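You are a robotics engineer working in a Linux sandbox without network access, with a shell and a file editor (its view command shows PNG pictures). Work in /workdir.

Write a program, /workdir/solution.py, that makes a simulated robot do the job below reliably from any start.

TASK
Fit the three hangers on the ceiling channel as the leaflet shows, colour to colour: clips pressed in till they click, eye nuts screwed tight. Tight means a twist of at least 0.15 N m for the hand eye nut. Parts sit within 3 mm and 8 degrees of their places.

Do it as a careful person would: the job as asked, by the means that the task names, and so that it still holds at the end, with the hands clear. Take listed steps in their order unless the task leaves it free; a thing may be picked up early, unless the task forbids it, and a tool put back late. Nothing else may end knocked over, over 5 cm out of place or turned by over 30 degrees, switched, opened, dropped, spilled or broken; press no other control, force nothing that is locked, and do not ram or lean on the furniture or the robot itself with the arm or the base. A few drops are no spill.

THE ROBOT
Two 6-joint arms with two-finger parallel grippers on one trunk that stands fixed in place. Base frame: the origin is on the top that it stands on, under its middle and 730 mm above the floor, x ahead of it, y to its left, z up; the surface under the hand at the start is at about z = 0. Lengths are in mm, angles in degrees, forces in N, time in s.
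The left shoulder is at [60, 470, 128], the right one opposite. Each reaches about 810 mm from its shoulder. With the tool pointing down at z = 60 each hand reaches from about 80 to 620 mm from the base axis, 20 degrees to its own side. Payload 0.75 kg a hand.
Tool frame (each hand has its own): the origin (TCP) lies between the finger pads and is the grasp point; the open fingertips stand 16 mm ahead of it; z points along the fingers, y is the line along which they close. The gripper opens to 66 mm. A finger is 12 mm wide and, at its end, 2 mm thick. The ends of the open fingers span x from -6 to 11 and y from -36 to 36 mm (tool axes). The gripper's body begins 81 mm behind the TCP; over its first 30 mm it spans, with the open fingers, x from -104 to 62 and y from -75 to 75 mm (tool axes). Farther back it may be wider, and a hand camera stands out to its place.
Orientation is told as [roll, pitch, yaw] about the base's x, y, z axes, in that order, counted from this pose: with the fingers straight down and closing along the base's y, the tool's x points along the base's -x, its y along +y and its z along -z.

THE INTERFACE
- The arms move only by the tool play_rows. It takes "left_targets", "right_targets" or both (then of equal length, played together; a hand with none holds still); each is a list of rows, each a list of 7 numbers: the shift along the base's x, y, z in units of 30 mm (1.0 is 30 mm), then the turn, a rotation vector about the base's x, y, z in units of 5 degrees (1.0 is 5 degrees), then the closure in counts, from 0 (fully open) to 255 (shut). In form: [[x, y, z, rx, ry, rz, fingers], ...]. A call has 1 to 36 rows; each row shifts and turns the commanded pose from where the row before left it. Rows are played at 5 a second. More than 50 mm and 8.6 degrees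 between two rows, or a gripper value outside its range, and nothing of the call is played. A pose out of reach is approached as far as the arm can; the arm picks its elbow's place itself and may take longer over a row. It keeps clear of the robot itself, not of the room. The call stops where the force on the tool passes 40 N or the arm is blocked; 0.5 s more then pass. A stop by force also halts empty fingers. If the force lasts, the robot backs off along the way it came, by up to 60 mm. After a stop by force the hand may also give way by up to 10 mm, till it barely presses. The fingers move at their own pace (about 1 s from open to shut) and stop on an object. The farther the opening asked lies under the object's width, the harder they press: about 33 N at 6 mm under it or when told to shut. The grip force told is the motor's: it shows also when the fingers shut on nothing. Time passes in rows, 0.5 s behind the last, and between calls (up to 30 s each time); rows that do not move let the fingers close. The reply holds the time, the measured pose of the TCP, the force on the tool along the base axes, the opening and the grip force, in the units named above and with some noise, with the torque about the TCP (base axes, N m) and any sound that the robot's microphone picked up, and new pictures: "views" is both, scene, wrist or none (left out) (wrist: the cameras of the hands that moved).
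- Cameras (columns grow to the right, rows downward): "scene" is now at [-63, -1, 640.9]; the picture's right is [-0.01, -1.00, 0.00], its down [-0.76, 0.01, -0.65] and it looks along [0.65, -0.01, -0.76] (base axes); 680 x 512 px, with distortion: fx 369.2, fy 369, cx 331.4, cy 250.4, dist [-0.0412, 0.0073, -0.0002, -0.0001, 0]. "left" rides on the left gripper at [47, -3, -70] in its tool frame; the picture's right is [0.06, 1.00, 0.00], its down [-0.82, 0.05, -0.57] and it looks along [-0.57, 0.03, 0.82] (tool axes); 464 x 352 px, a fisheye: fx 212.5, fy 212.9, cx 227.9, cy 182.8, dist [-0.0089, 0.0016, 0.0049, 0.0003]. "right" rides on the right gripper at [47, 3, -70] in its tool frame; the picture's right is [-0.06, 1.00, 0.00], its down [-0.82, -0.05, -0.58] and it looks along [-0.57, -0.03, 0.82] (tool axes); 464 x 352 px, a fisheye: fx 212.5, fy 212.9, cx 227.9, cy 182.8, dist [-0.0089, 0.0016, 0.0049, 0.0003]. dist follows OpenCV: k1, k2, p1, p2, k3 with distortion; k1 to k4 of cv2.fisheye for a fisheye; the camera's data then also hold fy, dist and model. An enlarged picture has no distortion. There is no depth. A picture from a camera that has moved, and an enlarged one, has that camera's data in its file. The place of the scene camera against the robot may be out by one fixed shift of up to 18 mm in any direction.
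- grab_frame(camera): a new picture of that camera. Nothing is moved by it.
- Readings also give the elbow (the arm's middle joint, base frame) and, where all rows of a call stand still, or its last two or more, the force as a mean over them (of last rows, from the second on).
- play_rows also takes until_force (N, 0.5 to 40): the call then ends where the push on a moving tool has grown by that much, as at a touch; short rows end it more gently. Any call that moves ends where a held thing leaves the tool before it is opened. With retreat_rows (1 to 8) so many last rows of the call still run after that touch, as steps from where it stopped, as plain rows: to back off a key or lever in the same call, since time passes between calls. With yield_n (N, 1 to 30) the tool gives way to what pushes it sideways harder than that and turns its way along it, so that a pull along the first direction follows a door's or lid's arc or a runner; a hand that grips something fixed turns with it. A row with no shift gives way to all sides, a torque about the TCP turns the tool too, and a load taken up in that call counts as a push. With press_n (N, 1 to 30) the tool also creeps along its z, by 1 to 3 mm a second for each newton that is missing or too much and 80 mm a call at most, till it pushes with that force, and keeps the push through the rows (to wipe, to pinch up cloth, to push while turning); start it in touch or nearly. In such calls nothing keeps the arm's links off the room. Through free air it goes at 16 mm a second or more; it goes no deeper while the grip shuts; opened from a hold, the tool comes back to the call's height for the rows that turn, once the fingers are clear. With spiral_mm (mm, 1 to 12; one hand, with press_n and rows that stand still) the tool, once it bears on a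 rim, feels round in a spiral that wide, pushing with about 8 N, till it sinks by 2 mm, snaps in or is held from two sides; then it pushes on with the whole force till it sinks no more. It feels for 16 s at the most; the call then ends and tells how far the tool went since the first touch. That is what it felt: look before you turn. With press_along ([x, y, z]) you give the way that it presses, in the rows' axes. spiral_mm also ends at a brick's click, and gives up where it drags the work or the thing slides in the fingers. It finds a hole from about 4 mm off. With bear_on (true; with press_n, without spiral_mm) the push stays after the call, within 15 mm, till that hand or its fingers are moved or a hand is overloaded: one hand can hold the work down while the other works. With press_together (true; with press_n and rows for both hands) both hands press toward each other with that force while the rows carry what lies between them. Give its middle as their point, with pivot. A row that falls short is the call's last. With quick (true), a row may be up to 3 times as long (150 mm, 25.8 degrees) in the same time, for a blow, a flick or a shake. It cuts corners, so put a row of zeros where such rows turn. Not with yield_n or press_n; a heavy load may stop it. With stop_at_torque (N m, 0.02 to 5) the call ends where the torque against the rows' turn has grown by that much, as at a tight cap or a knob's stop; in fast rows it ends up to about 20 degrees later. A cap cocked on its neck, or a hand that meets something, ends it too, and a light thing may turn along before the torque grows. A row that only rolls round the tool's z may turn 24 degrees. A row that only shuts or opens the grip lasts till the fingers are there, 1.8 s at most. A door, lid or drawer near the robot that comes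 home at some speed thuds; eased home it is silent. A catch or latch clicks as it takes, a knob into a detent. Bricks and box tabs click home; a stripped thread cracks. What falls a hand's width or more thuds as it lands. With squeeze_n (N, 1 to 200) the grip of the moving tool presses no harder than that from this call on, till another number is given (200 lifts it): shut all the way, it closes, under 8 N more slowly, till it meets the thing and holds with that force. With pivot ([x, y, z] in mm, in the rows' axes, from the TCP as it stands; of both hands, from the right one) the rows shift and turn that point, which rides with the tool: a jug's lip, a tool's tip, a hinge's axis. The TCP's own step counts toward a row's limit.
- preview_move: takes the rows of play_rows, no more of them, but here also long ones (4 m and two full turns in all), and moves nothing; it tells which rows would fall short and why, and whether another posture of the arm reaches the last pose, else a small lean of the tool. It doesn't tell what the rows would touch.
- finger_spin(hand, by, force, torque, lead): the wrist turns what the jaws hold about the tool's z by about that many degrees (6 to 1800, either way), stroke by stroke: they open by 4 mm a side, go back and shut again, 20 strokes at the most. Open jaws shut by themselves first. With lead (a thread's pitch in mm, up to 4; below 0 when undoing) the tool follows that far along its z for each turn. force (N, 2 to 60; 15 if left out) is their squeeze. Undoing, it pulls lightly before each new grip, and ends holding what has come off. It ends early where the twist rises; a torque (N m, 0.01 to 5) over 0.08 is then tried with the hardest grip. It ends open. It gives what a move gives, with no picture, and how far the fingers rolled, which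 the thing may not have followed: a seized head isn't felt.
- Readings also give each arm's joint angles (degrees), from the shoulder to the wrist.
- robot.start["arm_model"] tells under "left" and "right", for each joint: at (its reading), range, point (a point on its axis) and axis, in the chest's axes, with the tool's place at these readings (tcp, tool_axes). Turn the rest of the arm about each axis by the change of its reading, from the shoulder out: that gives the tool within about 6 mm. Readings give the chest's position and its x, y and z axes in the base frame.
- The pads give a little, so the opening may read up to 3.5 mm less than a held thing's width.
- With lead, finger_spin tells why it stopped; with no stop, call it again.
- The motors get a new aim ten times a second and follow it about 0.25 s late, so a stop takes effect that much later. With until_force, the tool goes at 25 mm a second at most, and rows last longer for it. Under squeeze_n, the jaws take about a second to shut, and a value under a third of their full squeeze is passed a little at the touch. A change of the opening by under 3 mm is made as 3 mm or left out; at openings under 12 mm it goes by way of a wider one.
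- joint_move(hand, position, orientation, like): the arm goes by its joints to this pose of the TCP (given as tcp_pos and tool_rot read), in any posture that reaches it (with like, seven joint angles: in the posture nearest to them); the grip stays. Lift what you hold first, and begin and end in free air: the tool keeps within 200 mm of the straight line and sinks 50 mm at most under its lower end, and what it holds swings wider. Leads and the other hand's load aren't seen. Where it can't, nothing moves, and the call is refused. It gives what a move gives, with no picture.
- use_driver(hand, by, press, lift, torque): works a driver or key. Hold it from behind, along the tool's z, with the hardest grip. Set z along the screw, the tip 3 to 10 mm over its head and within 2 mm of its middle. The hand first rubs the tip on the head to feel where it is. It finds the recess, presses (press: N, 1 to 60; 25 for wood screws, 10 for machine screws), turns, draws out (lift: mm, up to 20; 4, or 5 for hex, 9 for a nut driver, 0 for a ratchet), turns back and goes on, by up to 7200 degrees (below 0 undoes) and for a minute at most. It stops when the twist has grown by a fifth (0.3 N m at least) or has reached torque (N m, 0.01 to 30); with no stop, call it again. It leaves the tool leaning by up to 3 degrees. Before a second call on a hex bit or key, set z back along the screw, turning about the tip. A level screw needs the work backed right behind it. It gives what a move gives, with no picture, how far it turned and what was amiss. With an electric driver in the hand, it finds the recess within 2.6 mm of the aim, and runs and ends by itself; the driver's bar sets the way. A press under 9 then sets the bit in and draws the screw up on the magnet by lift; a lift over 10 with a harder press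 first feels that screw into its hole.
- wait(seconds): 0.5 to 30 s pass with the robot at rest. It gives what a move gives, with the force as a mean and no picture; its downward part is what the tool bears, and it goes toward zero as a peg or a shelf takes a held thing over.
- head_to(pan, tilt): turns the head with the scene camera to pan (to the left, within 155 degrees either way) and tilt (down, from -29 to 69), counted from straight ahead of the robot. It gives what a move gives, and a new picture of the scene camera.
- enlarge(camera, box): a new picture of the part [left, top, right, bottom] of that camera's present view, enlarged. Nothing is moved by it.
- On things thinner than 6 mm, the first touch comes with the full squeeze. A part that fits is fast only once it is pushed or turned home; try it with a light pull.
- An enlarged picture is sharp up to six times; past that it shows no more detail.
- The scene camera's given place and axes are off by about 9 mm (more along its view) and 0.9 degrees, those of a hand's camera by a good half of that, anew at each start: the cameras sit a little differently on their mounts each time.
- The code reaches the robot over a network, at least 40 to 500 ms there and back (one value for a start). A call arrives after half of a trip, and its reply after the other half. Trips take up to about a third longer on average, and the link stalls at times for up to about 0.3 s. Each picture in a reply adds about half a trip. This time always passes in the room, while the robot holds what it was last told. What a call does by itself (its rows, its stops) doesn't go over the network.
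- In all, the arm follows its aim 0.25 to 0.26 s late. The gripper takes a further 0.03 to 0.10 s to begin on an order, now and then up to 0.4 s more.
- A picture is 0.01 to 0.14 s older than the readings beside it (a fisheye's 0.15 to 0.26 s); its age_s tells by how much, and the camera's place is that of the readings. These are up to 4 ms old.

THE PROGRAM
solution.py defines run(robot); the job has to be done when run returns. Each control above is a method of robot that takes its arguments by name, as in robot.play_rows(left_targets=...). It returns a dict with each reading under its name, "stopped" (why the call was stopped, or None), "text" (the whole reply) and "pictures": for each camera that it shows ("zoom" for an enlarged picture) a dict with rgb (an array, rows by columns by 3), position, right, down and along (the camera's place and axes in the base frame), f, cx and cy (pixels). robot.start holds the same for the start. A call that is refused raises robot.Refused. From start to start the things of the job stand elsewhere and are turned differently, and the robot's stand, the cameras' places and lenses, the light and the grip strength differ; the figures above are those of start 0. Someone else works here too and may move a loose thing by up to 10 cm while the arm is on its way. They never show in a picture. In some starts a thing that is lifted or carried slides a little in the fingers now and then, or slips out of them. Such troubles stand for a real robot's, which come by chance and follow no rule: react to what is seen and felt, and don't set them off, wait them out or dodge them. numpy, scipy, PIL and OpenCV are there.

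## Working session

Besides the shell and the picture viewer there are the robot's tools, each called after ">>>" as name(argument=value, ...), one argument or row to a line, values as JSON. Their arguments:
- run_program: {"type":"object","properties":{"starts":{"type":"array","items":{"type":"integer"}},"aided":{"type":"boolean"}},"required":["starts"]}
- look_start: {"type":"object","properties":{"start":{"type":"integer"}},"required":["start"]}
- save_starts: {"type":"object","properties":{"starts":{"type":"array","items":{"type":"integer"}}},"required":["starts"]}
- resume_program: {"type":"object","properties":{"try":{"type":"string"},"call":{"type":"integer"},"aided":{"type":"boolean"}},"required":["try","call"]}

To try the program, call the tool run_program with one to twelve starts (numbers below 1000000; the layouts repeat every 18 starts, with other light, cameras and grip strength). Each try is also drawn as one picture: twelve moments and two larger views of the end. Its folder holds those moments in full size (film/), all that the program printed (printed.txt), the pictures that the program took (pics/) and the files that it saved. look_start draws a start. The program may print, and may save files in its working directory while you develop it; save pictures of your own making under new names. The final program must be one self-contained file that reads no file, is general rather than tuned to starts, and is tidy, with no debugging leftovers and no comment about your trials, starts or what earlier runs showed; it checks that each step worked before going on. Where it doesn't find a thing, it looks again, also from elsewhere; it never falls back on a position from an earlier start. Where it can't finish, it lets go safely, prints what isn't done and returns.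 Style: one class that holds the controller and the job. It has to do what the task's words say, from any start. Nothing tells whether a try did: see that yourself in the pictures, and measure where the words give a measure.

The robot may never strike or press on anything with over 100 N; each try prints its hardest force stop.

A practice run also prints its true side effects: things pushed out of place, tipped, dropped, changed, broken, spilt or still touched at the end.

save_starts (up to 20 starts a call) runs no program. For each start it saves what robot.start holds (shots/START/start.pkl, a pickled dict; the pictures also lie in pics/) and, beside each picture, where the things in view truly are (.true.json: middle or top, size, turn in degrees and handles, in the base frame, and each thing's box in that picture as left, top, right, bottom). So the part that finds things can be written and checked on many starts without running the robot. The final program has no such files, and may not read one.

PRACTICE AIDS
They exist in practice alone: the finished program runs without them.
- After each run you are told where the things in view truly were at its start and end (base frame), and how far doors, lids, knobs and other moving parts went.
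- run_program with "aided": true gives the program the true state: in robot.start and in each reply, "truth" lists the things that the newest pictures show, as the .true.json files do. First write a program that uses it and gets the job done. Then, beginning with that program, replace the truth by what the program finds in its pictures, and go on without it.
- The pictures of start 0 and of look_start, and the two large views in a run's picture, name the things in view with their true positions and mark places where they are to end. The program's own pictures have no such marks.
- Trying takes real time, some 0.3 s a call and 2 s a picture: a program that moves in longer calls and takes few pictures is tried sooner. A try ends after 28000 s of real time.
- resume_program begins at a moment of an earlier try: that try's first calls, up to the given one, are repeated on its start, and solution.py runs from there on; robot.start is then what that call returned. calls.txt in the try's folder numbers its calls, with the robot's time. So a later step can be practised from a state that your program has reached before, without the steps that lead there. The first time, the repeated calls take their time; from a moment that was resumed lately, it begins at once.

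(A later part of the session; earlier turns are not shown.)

View /workdir/work/a.png

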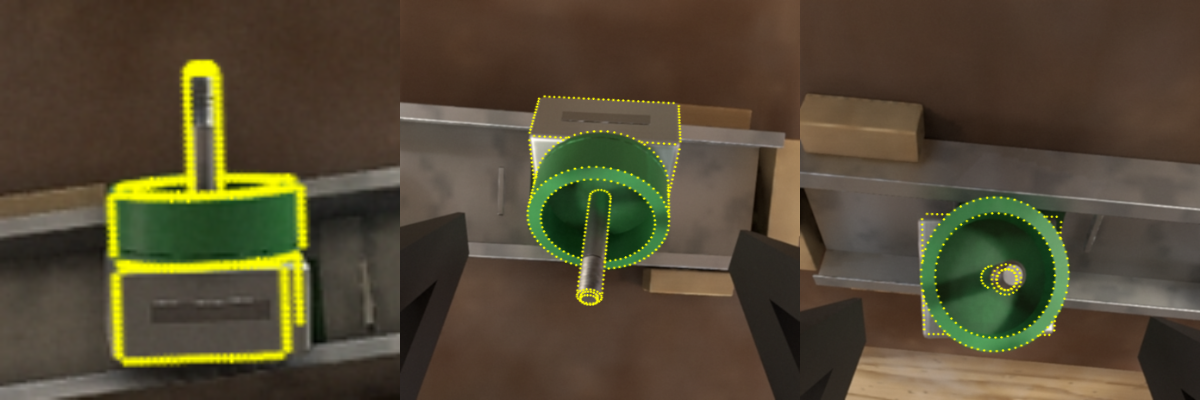

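```bash
cd /workdir && cmp solution.py work/good_038.py && echo same && wc -l solution.py src/*.py && diff -r src work/src_038 | head -200
```

```text
same
  2018 solution.py
   208 src/a_geom.py
   190 src/b_board.py
   160 src/c_shapes.py
   336 src/d_parts.py
   184 src/d_room.py
  1001 src/e_robot.py
  4097 total
diff -r src/d_parts.py work/src_038/d_parts.py
25,28d24
< # Against the channel a part can lodge at any tilt and roll.
< LODGINGS = {"clip": [(0, 0)] + list(product(range(15, 136, 15), range(0, 180, 30))),
<             "damper": list(product(range(0, 91, 15), [0])),
<             "nut": list(product(range(60, 131, 10), range(0, 180, 45)))}
115,116c111,112
< def matcher(view, evidence, kind, colour, reach=30):
<     """A function that slides a resting part over a close-up at several yaws, and gives the best share, pixel and yaw."""
---
> def best_rests(view, evidence, kind, colour, board, reach):
>     """For each way that a part can rest, the place near the middle of a close-up that explains it best."""
119,145c115
< 
<     def match(place):
<         picture = silhouette(SHAPES[kind], place, view)
<         x, y, w, h = cv2.boundingRect(grow(picture, 3).astype(np.uint8))
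<         picture = picture[y:y + h, x:x + w]
<         rim = grow(picture, 3) & ~grow(picture, 1)
<         masks = np.dstack([picture == 2, picture == 1]).astype(float)
<         outline = edge_field(blur(masks, 0.8), 0.45)
<         model = np.dstack([masks[..., 0] - rim * bool(colour), 0.4 * masks[..., 1] - 0.4 * rim, 2.5 * outline])
<         scores = cv2.matchTemplate(maps[y:y + h + 2 * reach, x:x + w + 2 * reach], model.astype(np.float32), cv2.TM_CCORR)
<         pixel = np.array(np.unravel_index(scores.argmax(), scores.shape))[::-1] - reach + view.centre
<         return scores.max() / np.abs(model).sum(), pixel
< 
<     def best_yaw(rest, height, yaws):
<         found = [(*match(resting(kind, rest, yaw, on_plane(view, view.centre, height))), yaw) for yaw in yaws]
<         return max(found, key=lambda each: each[0])
< 
<     return best_yaw
< 
< 
< def target_of(view):
<     return carry(view.pose, EZ * view.focal[0])
< 
< 
< def best_rests(view, evidence, kind, colour, board):
<     """For each way that a part can rest, the place near the middle of a close-up that explains it best."""
<     best_yaw, target, parts = matcher(view, evidence, kind, colour), target_of(view), []
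---
>     parts, target = [], carry(view.pose, EZ * view.focal[0])
148,150c118,133
<         share, pixel, yaw = best_yaw(rest, ground(board, target, overhang) + rest[2], range(0, rest[3], 6 if kind == "nut" else 12))
<         height = ground(board, on_plane(view, pixel, BOARD_TOP + rest[2]), overhang) + rest[2]
<         place = resting(kind, rest, yaw, on_plane(view, pixel, height))
---
>         height = ground(board, target, overhang) + rest[2]
>         best = Record(kind=kind, colour=colour, on=None, share=-1)
>         for yaw in np.arange(0, rest[3], 6 if kind == "nut" else 12):
>             picture = silhouette(SHAPES[kind], resting(kind, rest, yaw, on_plane(view, view.centre, height)), view)
>             x, y, w, h = cv2.boundingRect(grow(picture, 3).astype(np.uint8))
>             picture = picture[y:y + h, x:x + w]
>             rim = grow(picture, 3) & ~grow(picture, 1)
>             masks = np.dstack([picture == 2, picture == 1]).astype(float)
>             outline = edge_field(blur(masks, 0.8), 0.45)
>             model = np.dstack([masks[..., 0] - rim * bool(colour), 0.4 * masks[..., 1] - 0.4 * rim, 2.5 * outline])
>             scores = cv2.matchTemplate(maps[y:y + h + 2 * reach, x:x + w + 2 * reach], model.astype(np.float32),
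>                                        cv2.TM_CCORR) / np.abs(model).sum()
>             if scores.max() > best.share:
>                 pixel = np.array(np.unravel_index(scores.argmax(), scores.shape))[::-1] - reach + view.centre
>                 middle = on_plane(view, pixel, ground(board, on_plane(view, pixel, BOARD_TOP + rest[2]), overhang) + rest[2])
>                 best.share, best.place = scores.max(), resting(kind, rest, yaw, middle)
152,153c135,136
<             place = bedded(place, rest[1], board, view.pose[:3, 3])
<         parts.append(Record(kind=kind, colour=colour, on=None, share=share, place=place))
---
>             best.place = bedded(best.place, rest[1], board, view.pose[:3, 3])
>         parts.append(best)
157,159c140,143
< def rate(part, views, view, evidence, lean):
<     """Fits a part to the views' edges, and rates how well it fits. Only a near camera can tell its height."""
<     shape, near = SHAPES[part.kind], norm(views[0].pose[:3, 3] - part.place[:3, 3]) < 300
---
> def refit(views, part, reaches):
>     """Fits a resting part to the views' edges. Only a near camera can tell its height."""
>     near = norm(views[0].pose[:3, 3] - part.place[:3, 3]) < 300
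>     lean = 0.7 if tilt_of(part.place) < 3 else 4
161,164c145,146
<     part.place, edges = fit_edges(shape, part.place, views, spread, (3.5, 2, 1.2) + (0.8, 0.5) * bool(near))
<     painted = evidence[part.colour][silhouette(shape, part.place, view) == 2].mean() if part.colour else 1
<     part.fit = (edges + part.share) / 2 * np.clip(painted + 0.3, 0, 1)
<     return part
---
>     part.place, edges = fit_edges(SHAPES[part.kind], part.place, views, spread, reaches + (0.8, 0.5) * bool(near))
>     return edges
168c150
<     """The part's likeliest resting place near the middle of a close-up, and how well it fits."""
---
>     """The part's likeliest place near the middle of a close-up, fitted to the views' edges, and how well it fits."""
170c152
<     parts = best_rests(view, evidence, kind, colour, board)
---
>     parts = best_rests(view, evidence, kind, colour, board, 30)
177c159,161
<             rate(part, views, view, evidence, 0.7 if tilt_of(part.place) < 3 else 4)
---
>             edges = refit(views, part, (3.5, 2, 1.2))
>             painted = evidence[colour][silhouette(SHAPES[kind], part.place, view) == 2].mean() if colour else 1
>             part.fit = (edges + part.share) / 2 * np.clip(painted + 0.3, 0, 1)
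179,197d162
< 
< 
< def at_channel(board, point):
<     return (np.abs(carry(inverse(board), point)[:2] - (CHANNEL_X, 0)) < (62, 225)).all()
< 
< 
< def lodged_part(views, view, kind, colour, screens):
<     """The likeliest place of a part that may lie in any way, in the channel or on it; the first screen is the channel."""
<     evidence = {**evidence_in(view, screens[1:]), "metal": evidence_in(view, screens)["metal"]}
<     best_yaw, near, found, parts = matcher(view, evidence, kind, colour), view.focal[0] < 300, [], []
<     for rest in LODGINGS[kind]:
<         height = BOARD_TOP + 6 - carry(resting(kind, rest, 0, 0 * EZ), corners_of(SHAPES[kind]))[:, 2].min()
<         found.append((*best_yaw(rest, height, range(0, 360, 8 if kind == "nut" else 15)), rest, height))
<     for (share, pixel, yaw, rest, height), lift in product(sorted(found, key=lambda each: -each[0])[:6], (-4, 4, 12) if near else (0,)):
<         place = resting(kind, rest, yaw, on_plane(view, pixel, height + lift))
<         parts.append(rate(Record(kind=kind, colour=colour, on=None, share=share, place=place), views, view, evidence, 10))
<     best = max(parts, key=lambda part: part.fit)
<     best.fit -= 0.08
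<     return best
```

```bash
cd /workdir && cat work/build.py | head -60 && cat src/d_parts.py
```

```text
import glob,re,subprocess,sys
src=''.join(open(f).read() for f in sorted(glob.glob('/workdir/src/*.py')))
src=src[:src.index('\n    def log(self')]
src=''.join(l for l in src.splitlines(True) if not l.lstrip().startswith('self.log(') and '#DEV' not in l)
src=src.rstrip('\n')+'\n\n\ndef run(robot):\n    HangerFitter(robot).run()\n'
open(sys.argv[1] if len(sys.argv)>1 else '/workdir/solution.py','w').write(src)
compile(src,'solution.py','exec'); print(len(src.splitlines()),'lines; longest',max(map(len,src.splitlines())))


# ---------------------------------------------------------------- the parts, and finding them

# A part's z is its axis, from its foot up. A seat's x runs along the channel, from the board under the mark's middle.
SHAPES = {
    "clip": [block((-19.75, -16.8, 0.2), (19.75, 16.8, 18.7)), rod(19.35, 18.7, 32.7, "colour", 15.7, 22),
             rod(3.05, 22, 56.7), rod(2.1, 56.7, 57.7)],
    "damper": [rod(15, 2.5, 9.6, "colour"), rod(15, 16.4, 23.5, "colour"), rod(13.7, 0, 26, "colour", 3.6)],
    "nut": [rod(12, 0, 3.1), rod(7, 3.1, 20.9), rod(3.05, 20.9, 51), ring(11.9, 3, 65)]}
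SEAT = [block((-12, -12, 1.1), (12, 12, 1.2), "colour")] + [solid for s in (-1, 1) for solid in (
    block((s * 21.25, -8, 1.2), (s * 22.75, 8, 4.2)), block((-45, s * 17.8, 17), (45, s * 22.5, 18)),
    block((-45, s * 21, 0), (45, s * 22.5, 17)))]
COLOURS = ("green", "blue", "red")
STACK = {"clip": 1.2, "damper": 22.0, "nut": 48.0}  # the height of a fitted clip over its seat, and of the others over it
ENTRY = {"clip": 17.0, "damper": 35.7, "nut": 9.7}  # how high over its place a part first meets the hanger
GRIP_HEIGHT = {"clip": 24, "damper": 29, "nut": 67}
# How a part can rest: its tilt, its roll about its axis, the height of its middle, and the turn that repeats its look.
RESTS = {"clip": ((0, 0, 29, 180), (81, 90, 21, 360), (90, 0, 20, 360)),
         "damper": ((0, 0, 13, 15), (90, 0, 15, 180)),
         "nut": ((0, 0, 40, 180), (97, 90, 7, 360))}
# At the board's edge a nut may also roll so that its ring dips, or slope from the board down to the table.
ROLLED_NUT = ((99, 50, 5, 360), (99, 130, 5, 360), (99, 0, 5, 360))
SLOPING_NUT = ((109, 90, 15, 360), (85, 90, 15, 360))
# Against the channel a part can lodge at any tilt and roll.
LODGINGS = {"clip": [(0, 0)] + list(product(range(15, 136, 15), range(0, 180, 30))),
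            "damper": list(product(range(0, 91, 15), [0])),
            "nut": list(product(range(60, 131, 10), range(0, 180, 45)))}
NUT_BALANCE = 29.0  # the height of the nut's centre of mass
OVERHANG = 14.0  # a part whose middle is no farther beyond the board's edge lies on the board


def hanger_shape(count):
    """A clip, with its damper if count is 2."""
    damper = [rod(s.radius, s.low + STACK["damper"], s.high + STACK["damper"], s.paint, s.bore) for s in SHAPES["damper"]]
    return SHAPES["clip"] + damper * (count > 1)


def resting(kind, rest, yaw, middle):
    rotation = turn(EZ, yaw) @ turn(EY, rest[0]) @ turn(EZ, rest[1])
    return pose(rotation, middle - rotation @ middle_of(SHAPES[kind]))


def bedded(place, roll, board, eye):
    """The place of a lying nut that looks the same from an eye but rests on what is under it, such as the board's edge."""
    ends, along, slopes = carry(place, [0 * EZ, 80 * EZ]), np.arange(81.0), np.arange(-0.45, 0.2, 0.01)
    girth = np.interp(along, (3, 4, 21, 22), (12, 7, 7, 3))
    girth += abs(np.cos(np.radians(roll))) * np.sqrt(np.maximum(12 ** 2 - (along - 65) ** 2, 0))
    for _ in range(4):
        feet = (ground(board, np.linspace(*ends, len(along))) + girth - np.outer(slopes, along)).max(1)
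        best = (feet + NUT_BALANCE * slopes).argmin()
        heights = feet[best] + slopes[best] * along[[0, -1]]
        ends = eye + (ends - eye) * ((heights - eye[2]) / (ends[:, 2] - eye[2]))[:, None]
    return resting("nut", (angle_between(ends[1] - ends[0], EZ), roll), heading(ends[1] - ends[0]), ends.mean(0))


def centre_of(part):
    return carry(part.place, middle_of(SHAPES[part.kind]))


def tilt_of(place):
    return angle_between(place[:3, 2], EZ)


def paint_evidence(colours):
    """For each paint, from -1 to 1, how surely each pixel shows it."""
    r, g, b = np.moveaxis(np.log(colours + 6), -1, 0)
    leads = {"green": 2 * g - r - b - 0.5, "blue": b - r - 0.3, "red": np.minimum(r + b - 2 * g - 0.35, r - b - 0.5),
             "cloth": np.minimum(r - b - 0.95, 0.3 - np.abs(r + b - 2 * g))}
    return {paint: np.clip(lead / 0.15, -1, 1) for paint, lead in leads.items()}


def edge_field(image, full):
    """Each edge as a vector of twice its angle, of length 1 from a slope of full on."""
    dy, dx = np.gradient(image, axis=(0, 1))
    field = np.stack([(dx * dx - dy * dy).sum(-1), (2 * dx * dy).sum(-1)], -1)
    size = norm(field)[..., None] + 1e-9
    return field / size * np.minimum(np.sqrt(size) / full, 1)


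def evidence_in(view, screens):
    """What a close-up shows of the paints, of metal and of edges, but for the known things that screen it."""
    evidence, light = paint_evidence(view.smooth), np.log(view.smooth + 12)
    around = np.log(cv2.medianBlur(view.smooth.astype(np.uint8), 61) + 12.0)
    r, g, b = np.moveaxis(light - around, -1, 0)
    grey = np.clip((b - r) / 0.05 - 1 + np.clip(g / 0.2, 0, 1.5), -1, 1)
    evidence["metal"] = np.minimum(grey, -np.max(list(evidence.values()), 0))
    evidence["edges"] = blur(edge_field(light, 0.12), 0.8)
    for image in evidence.values():
        image[~view.seen] = 0
    for shape, place, colour in screens:
        covered = grow(silhouette(shape, place, view), 2)
        for paint in {"metal", "edges", colour or "metal"}:
            evidence[paint][covered] = 0
    return evidence


def close_up(views, target, half=75):
    """A picture made from views with one eye, that looks at a target with one pixel to the millimetre."""
    eye = views[0].pose[:3, 3]
    aimed = pose(swing(views[0].pose[:3, 2], target - eye) @ views[0].pose[:3, :3], eye)
    distance, span = norm(target - eye), np.arange(-half, half + 1)
    view = Record(pose=aimed, size=np.array([len(span)] * 2), model=None, dist=None, hidden=None,
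                  focal=np.array([distance] * 2), centre=np.array([half, half], float))
    points = carry(aimed, grid(span, span, distance).swapaxes(0, 1))
    view.smooth, view.seen = mosaic(views, points)
    for each in views:
        if each.hidden is not None:
            pixels = project(each, points)
            view.seen &= (sample(each.hidden, pixels) == 0) | (border_distance(each, pixels) < 0)
    view.seen = ~grow(~view.seen, 2)
    return view


def matcher(view, evidence, kind, colour, reach=30):
    """A function that slides a resting part over a close-up at several yaws, and gives the best share, pixel and yaw."""
    maps = np.dstack([evidence[colour or "metal"], evidence["metal"], evidence["edges"]]).astype(np.float32)
    maps = cv2.copyMakeBorder(maps, *[reach] * 4, cv2.BORDER_CONSTANT)

    def match(place):
        picture = silhouette(SHAPES[kind], place, view)
        x, y, w, h = cv2.boundingRect(grow(picture, 3).astype(np.uint8))
        picture = picture[y:y + h, x:x + w]
        rim = grow(picture, 3) & ~grow(picture, 1)
        masks = np.dstack([picture == 2, picture == 1]).astype(float)
        outline = edge_field(blur(masks, 0.8), 0.45)
        model = np.dstack([masks[..., 0] - rim * bool(colour), 0.4 * masks[..., 1] - 0.4 * rim, 2.5 * outline])
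        scores = cv2.matchTemplate(maps[y:y + h + 2 * reach, x:x + w + 2 * reach], model.astype(np.float32), cv2.TM_CCORR)
        pixel = np.array(np.unravel_index(scores.argmax(), scores.shape))[::-1] - reach + view.centre
        return scores.max() / np.abs(model).sum(), pixel

    def best_yaw(rest, height, yaws):
        found = [(*match(resting(kind, rest, yaw, on_plane(view, view.centre, height))), yaw) for yaw in yaws]
        return max(found, key=lambda each: each[0])

    return best_yaw


def target_of(view):
    return carry(view.pose, EZ * view.focal[0])


def best_rests(view, evidence, kind, colour, board):
    """For each way that a part can rest, the place near the middle of a close-up that explains it best."""
    best_yaw, target, parts = matcher(view, evidence, kind, colour), target_of(view), []
    for rest in RESTS[kind] + (ROLLED_NUT + SLOPING_NUT) * bool(kind == "nut" and -40 < beyond_board(board, target) < 40):
        overhang = -np.inf if rest in SLOPING_NUT else OVERHANG
        share, pixel, yaw = best_yaw(rest, ground(board, target, overhang) + rest[2], range(0, rest[3], 6 if kind == "nut" else 12))
        height = ground(board, on_plane(view, pixel, BOARD_TOP + rest[2]), overhang) + rest[2]
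        place = resting(kind, rest, yaw, on_plane(view, pixel, height))
        if kind == "nut" and rest[0] and rest not in SLOPING_NUT:
            place = bedded(place, rest[1], board, view.pose[:3, 3])
        parts.append(Record(kind=kind, colour=colour, on=None, share=share, place=place))
    return parts


def rate(part, views, view, evidence, lean):
    """Fits a part to the views' edges, and rates how well it fits. Only a near camera can tell its height."""
    shape, near = SHAPES[part.kind], norm(views[0].pose[:3, 3] - part.place[:3, 3]) < 300
    spread = np.array([5, 5, 4 if near else 0.3, lean, lean, 10])
    part.place, edges = fit_edges(shape, part.place, views, spread, (3.5, 2, 1.2) + (0.8, 0.5) * bool(near))
    painted = evidence[part.colour][silhouette(shape, part.place, view) == 2].mean() if part.colour else 1
    part.fit = (edges + part.share) / 2 * np.clip(painted + 0.3, 0, 1)
    return part


def best_part(views, view, kind, colour, board, screens, known=None):
    """The part's likeliest resting place near the middle of a close-up, and how well it fits."""
    evidence = evidence_in(view, screens)
    parts = best_rests(view, evidence, kind, colour, board)
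    most = max(part.share for part in parts)
    if known is not None:
        parts.append(Record(kind=kind, colour=colour, on=None, share=most, place=known))
    for part in parts:
        part.fit = 0.0
        if part.share > max(most - 0.1, 0.2):
            rate(part, views, view, evidence, 0.7 if tilt_of(part.place) < 3 else 4)
    return max(parts, key=lambda part: part.fit)


def at_channel(board, point):
    return (np.abs(carry(inverse(board), point)[:2] - (CHANNEL_X, 0)) < (62, 225)).all()


def lodged_part(views, view, kind, colour, screens):
    """The likeliest place of a part that may lie in any way, in the channel or on it; the first screen is the channel."""
    evidence = {**evidence_in(view, screens[1:]), "metal": evidence_in(view, screens)["metal"]}
    best_yaw, near, found, parts = matcher(view, evidence, kind, colour), view.focal[0] < 300, [], []
    for rest in LODGINGS[kind]:
        height = BOARD_TOP + 6 - carry(resting(kind, rest, 0, 0 * EZ), corners_of(SHAPES[kind]))[:, 2].min()
        found.append((*best_yaw(rest, height, range(0, 360, 8 if kind == "nut" else 15)), rest, height))
    for (share, pixel, yaw, rest, height), lift in product(sorted(found, key=lambda each: -each[0])[:6], (-4, 4, 12) if near else (0,)):
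        place = resting(kind, rest, yaw, on_plane(view, pixel, height + lift))
        parts.append(rate(Record(kind=kind, colour=colour, on=None, share=share, place=place), views, view, evidence, 10))
    best = max(parts, key=lambda part: part.fit)
    best.fit -= 0.08
    return best


def likeliest(shape, paint, places, view, count):
    """Of many places for a shape, some unlike ones at which it follows a picture's edges and its paint's border best."""
    points, along, _ = visible_edges(shape, places[0], Record(**{**vars(view), "hidden": None}))
    scale = view.focal[0] / norm(carry(places[0], middle_of(shape)) - view.pose[:3, 3])
    field = blur(edge_field(np.log(view.smooth + 12), 0.04) * (view.hidden == 0)[..., None], 0.7 * scale)

    def edges_at(place):
        pixels = project(view, carry(place, points))
        return pixels, unit(project(view, carry(place, points + 0.5 * along)) - pixels)[:, ::-1] * [-1, 1]

    def across(image, pixels, normals):
        return sample(image, pixels + 1.5 * scale * normals) - sample(image, pixels - 1.5 * scale * normals)

    def score(place):
        pixels, normals = edges_at(place)
        x, y = normals.T
        total = (sample(field, pixels) * np.c_[x * x - y * y, 2 * x * y]).sum(1) + border * across(paint, pixels, normals)
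        return np.sum(total * (border_distance(view, pixels) > 0))

    border, best = across(np.float32(silhouette(shape, places[0], view) == 2), *edges_at(places[0])), []
    for place in sorted(places, key=score, reverse=True):
        if len(best) < count and all(norm(carry(place, points) - carry(other, points)).max() > 3.5 for other in best):
            best.append(place)
    return best


def find_grip(shape, colour, grip, view):
    """How a part sits between the fingers, where it may have slid or swung, and how well that fits; in the tool's frame."""
    paint = np.float32(paint_evidence(view.smooth)[colour] / 2 + 0.5 if colour else 0 * view.hidden)
    expected = len(visible_edges(shape, grip, view)[0])

    def fitted_from(place):
        place, share = fit_edges(shape, place, [view], np.array([2, 0.4, 2, 0.7, 2.5, 0.7]), (3, 2, 1.2, 0.8, 0.5))
        share *= min(len(visible_edges(shape, place, view)[0]) / (expected + 1), 1)
        if colour:
            drawn = silhouette(shape, place, view)
            inside, rim = (mask & (view.hidden == 0) for mask in (drawn == 2, grow(drawn, 12) & ~grow(drawn, 3)))
            share *= min(paint[inside].sum() / (inside.sum() + 1) - paint[rim].sum() / (rim.sum() + 1) + 0.1, 1)
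        return place, share

    stayed = fitted_from(grip)
    if stayed[1] > 0.75:
        return stayed
    slides = product(range(-12, 13, 2), range(-8, 23, 3), range(-35, 36, 5))
    places = [grip] + [pose(turn(EY, swung), (x, 0, z)) @ grip for x, z, swung in slides]
    slid = max(map(fitted_from, likeliest(shape, paint, places, view, 8)), key=lambda found: found[1])
    return slid if slid[1] > stayed[1] + 0.08 else stayed


def blobs(mask, points, least):
    """Points spread over the larger patches of a mask."""
    _, labels, stats, _ = cv2.connectedComponentsWithStats(mask.astype(np.uint8))
    seeds = []
    for label in np.nonzero(stats[1:, 4] >= least)[0] + 1:
        patch = points[labels == label]
        while len(patch) >= least:
            seeds.append(patch[norm(patch - patch[norm(patch - patch.mean(0)).argmax()]) < 85].mean(0))
            patch = patch[norm(patch - seeds[-1]) > 48]
    return seeds


def overview_of(views, board, screens):
    """The evidence over the whole place of work, and where each of its pixels lies at a part's height."""
    eye, ahead = views[0].pose[:3, 3], np.mean([on_plane(view, view.size / 2, 28) for view in views], 0)
    overview = close_up(views, ahead, int(0.8 * norm(ahead - eye)))
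    at = on_plane(overview, grid(*[np.arange(overview.size[0])] * 2, 0).swapaxes(0, 1)[..., :2], 28)
    overview.seen &= ((at - eye) @ overview.pose[:3, 2] > 0) & (norm(at - eye) < 2.2 * eye[2])
    x, y, _ = np.moveaxis(carry(inverse(board), at), -1, 0)
    overview.seen &= (beyond_board(board, at) < 220) & ((x < 185) | (np.abs(y) > 240)) & (y > -510)
    return overview, evidence_in(overview, screens), at


def find_parts(views, board, wanted, screens, doubted):
    """The loose parts that views with one eye show. Wanted lists their kinds and colours.

    A match counts for less at a doubted place, where a closer look has shown nothing."""
    _, evidence, at = overview_of(views, board, screens)
    evidence["metal"] = np.minimum(blur(evidence["metal"], 1), 3 * blur(norm(evidence["edges"]), 3) - 1)
    trials = [Record(kind=kind, colour=colour, view=close_up(views, seed), part=None)
              for kind, colour in dict.fromkeys(wanted)
              for seed in blobs(evidence[colour or "metal"] > 0.2, at, 120 if colour else 200)]
    parts, wanted, screens = [], list(wanted), list(screens)
    for colours in (COLOURS, (None,)):
        while True:
            left = [trial for trial in trials if (trial.kind, trial.colour) in wanted and trial.colour in colours]
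            for trial in left:
                if trial.part is None:
                    trial.part = best_part(views, trial.view, trial.kind, trial.colour, board, screens)
                    trial.part.fit -= 0.07 * sum(norm(centre_of(trial.part) - place) < 40 for place in doubted)
            part = max((trial.part for trial in left), key=lambda p: p.fit, default=None)
            if part is None or part.fit < 0.32:
                break
            parts.append(part)
            part.views = [max(views, key=lambda view: border_distance(view, project(view, centre_of(part))))]
            wanted.remove((part.kind, part.colour))
            screens.append((SHAPES[part.kind], part.place, part.colour))
            for trial in left:
                if norm(trial.part.place[:3, 3] - part.place[:3, 3]) < 80 and trial.colour == part.colour:
                    trial.part = None
    return parts


def find_seats(views, board):
    """The seat in the channel at each coloured mark that shows."""
    points = carry(board, grid(CHANNEL_X + np.arange(-6, 12), np.arange(-175, 175), BOARD_TOP + 1.2))
    evidence, seats = paint_evidence(mosaic(views, points)[0]), {}
    for colour in COLOURS:
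        share = np.clip(evidence[colour], 0, 1).mean(0)
        score = np.convolve(share, np.r_[[-1] * 6, [1] * 25, [-1] * 6] / 25, "same")
        if score.max() > 0.4:
            middle = carry(board, (CHANNEL_X, np.convolve(score, np.ones(5), "same").argmax() - 175, BOARD_TOP))
            seats[colour] = pose(board[:3, :3] @ turn(EZ, 90), middle)
    return seats


def find_leaflet(view, board):
    """The pose of the foot of the leaflet that leans back behind the board; it is less yellow than the table."""
    foot = board @ pose(turn(EY, 19), (BOARD_HALF[0] + 2, 0, 0))
    colours = np.log(mosaic([view], carry(foot, grid(np.arange(30, 90), np.arange(-340, 341), 0)[..., ::-1]))[0] + 6)
    yellow = np.median(colours @ [0, 1.3, -1], 0)
    score = np.convolve(yellow, np.r_[[1] * 20, [-1] * 20, [0] * 371, [-1] * 20, [1] * 20], "valid")
    return foot @ pose(position=(score.argmax() - len(score) // 2) * EY)


def find_cloth(views, board):
    """Strips that cover the cloth beside the board."""
    points, cell = carry(board, grid(np.arange(-300, 300, 2), np.arange(-700, 700, 2), 4)), 6
    colours, seen = mosaic(views, points)
    cloth = (paint_evidence(colours)["cloth"] > 0) & seen & (beyond_board(board, points) > 0)
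    cloth = cv2.erode(cloth.astype(np.uint8), np.ones((4, 4)))
    cloth = cv2.morphologyEx(cloth, cv2.MORPH_CLOSE, np.ones((25, 25)))[::cell, ::cell]
    strips = []
    for row, flags in enumerate(cloth):
        for first, after in np.nonzero(np.diff(np.r_[0, flags, 0]))[0].reshape(-1, 2):
            low, high = 2 * cell * (np.array([(row, first), (row + 1, after)]) - 0.5) - (300, 700)
            strips.append([block(np.r_[low, 0], np.r_[high, 40])])
    return strips
```

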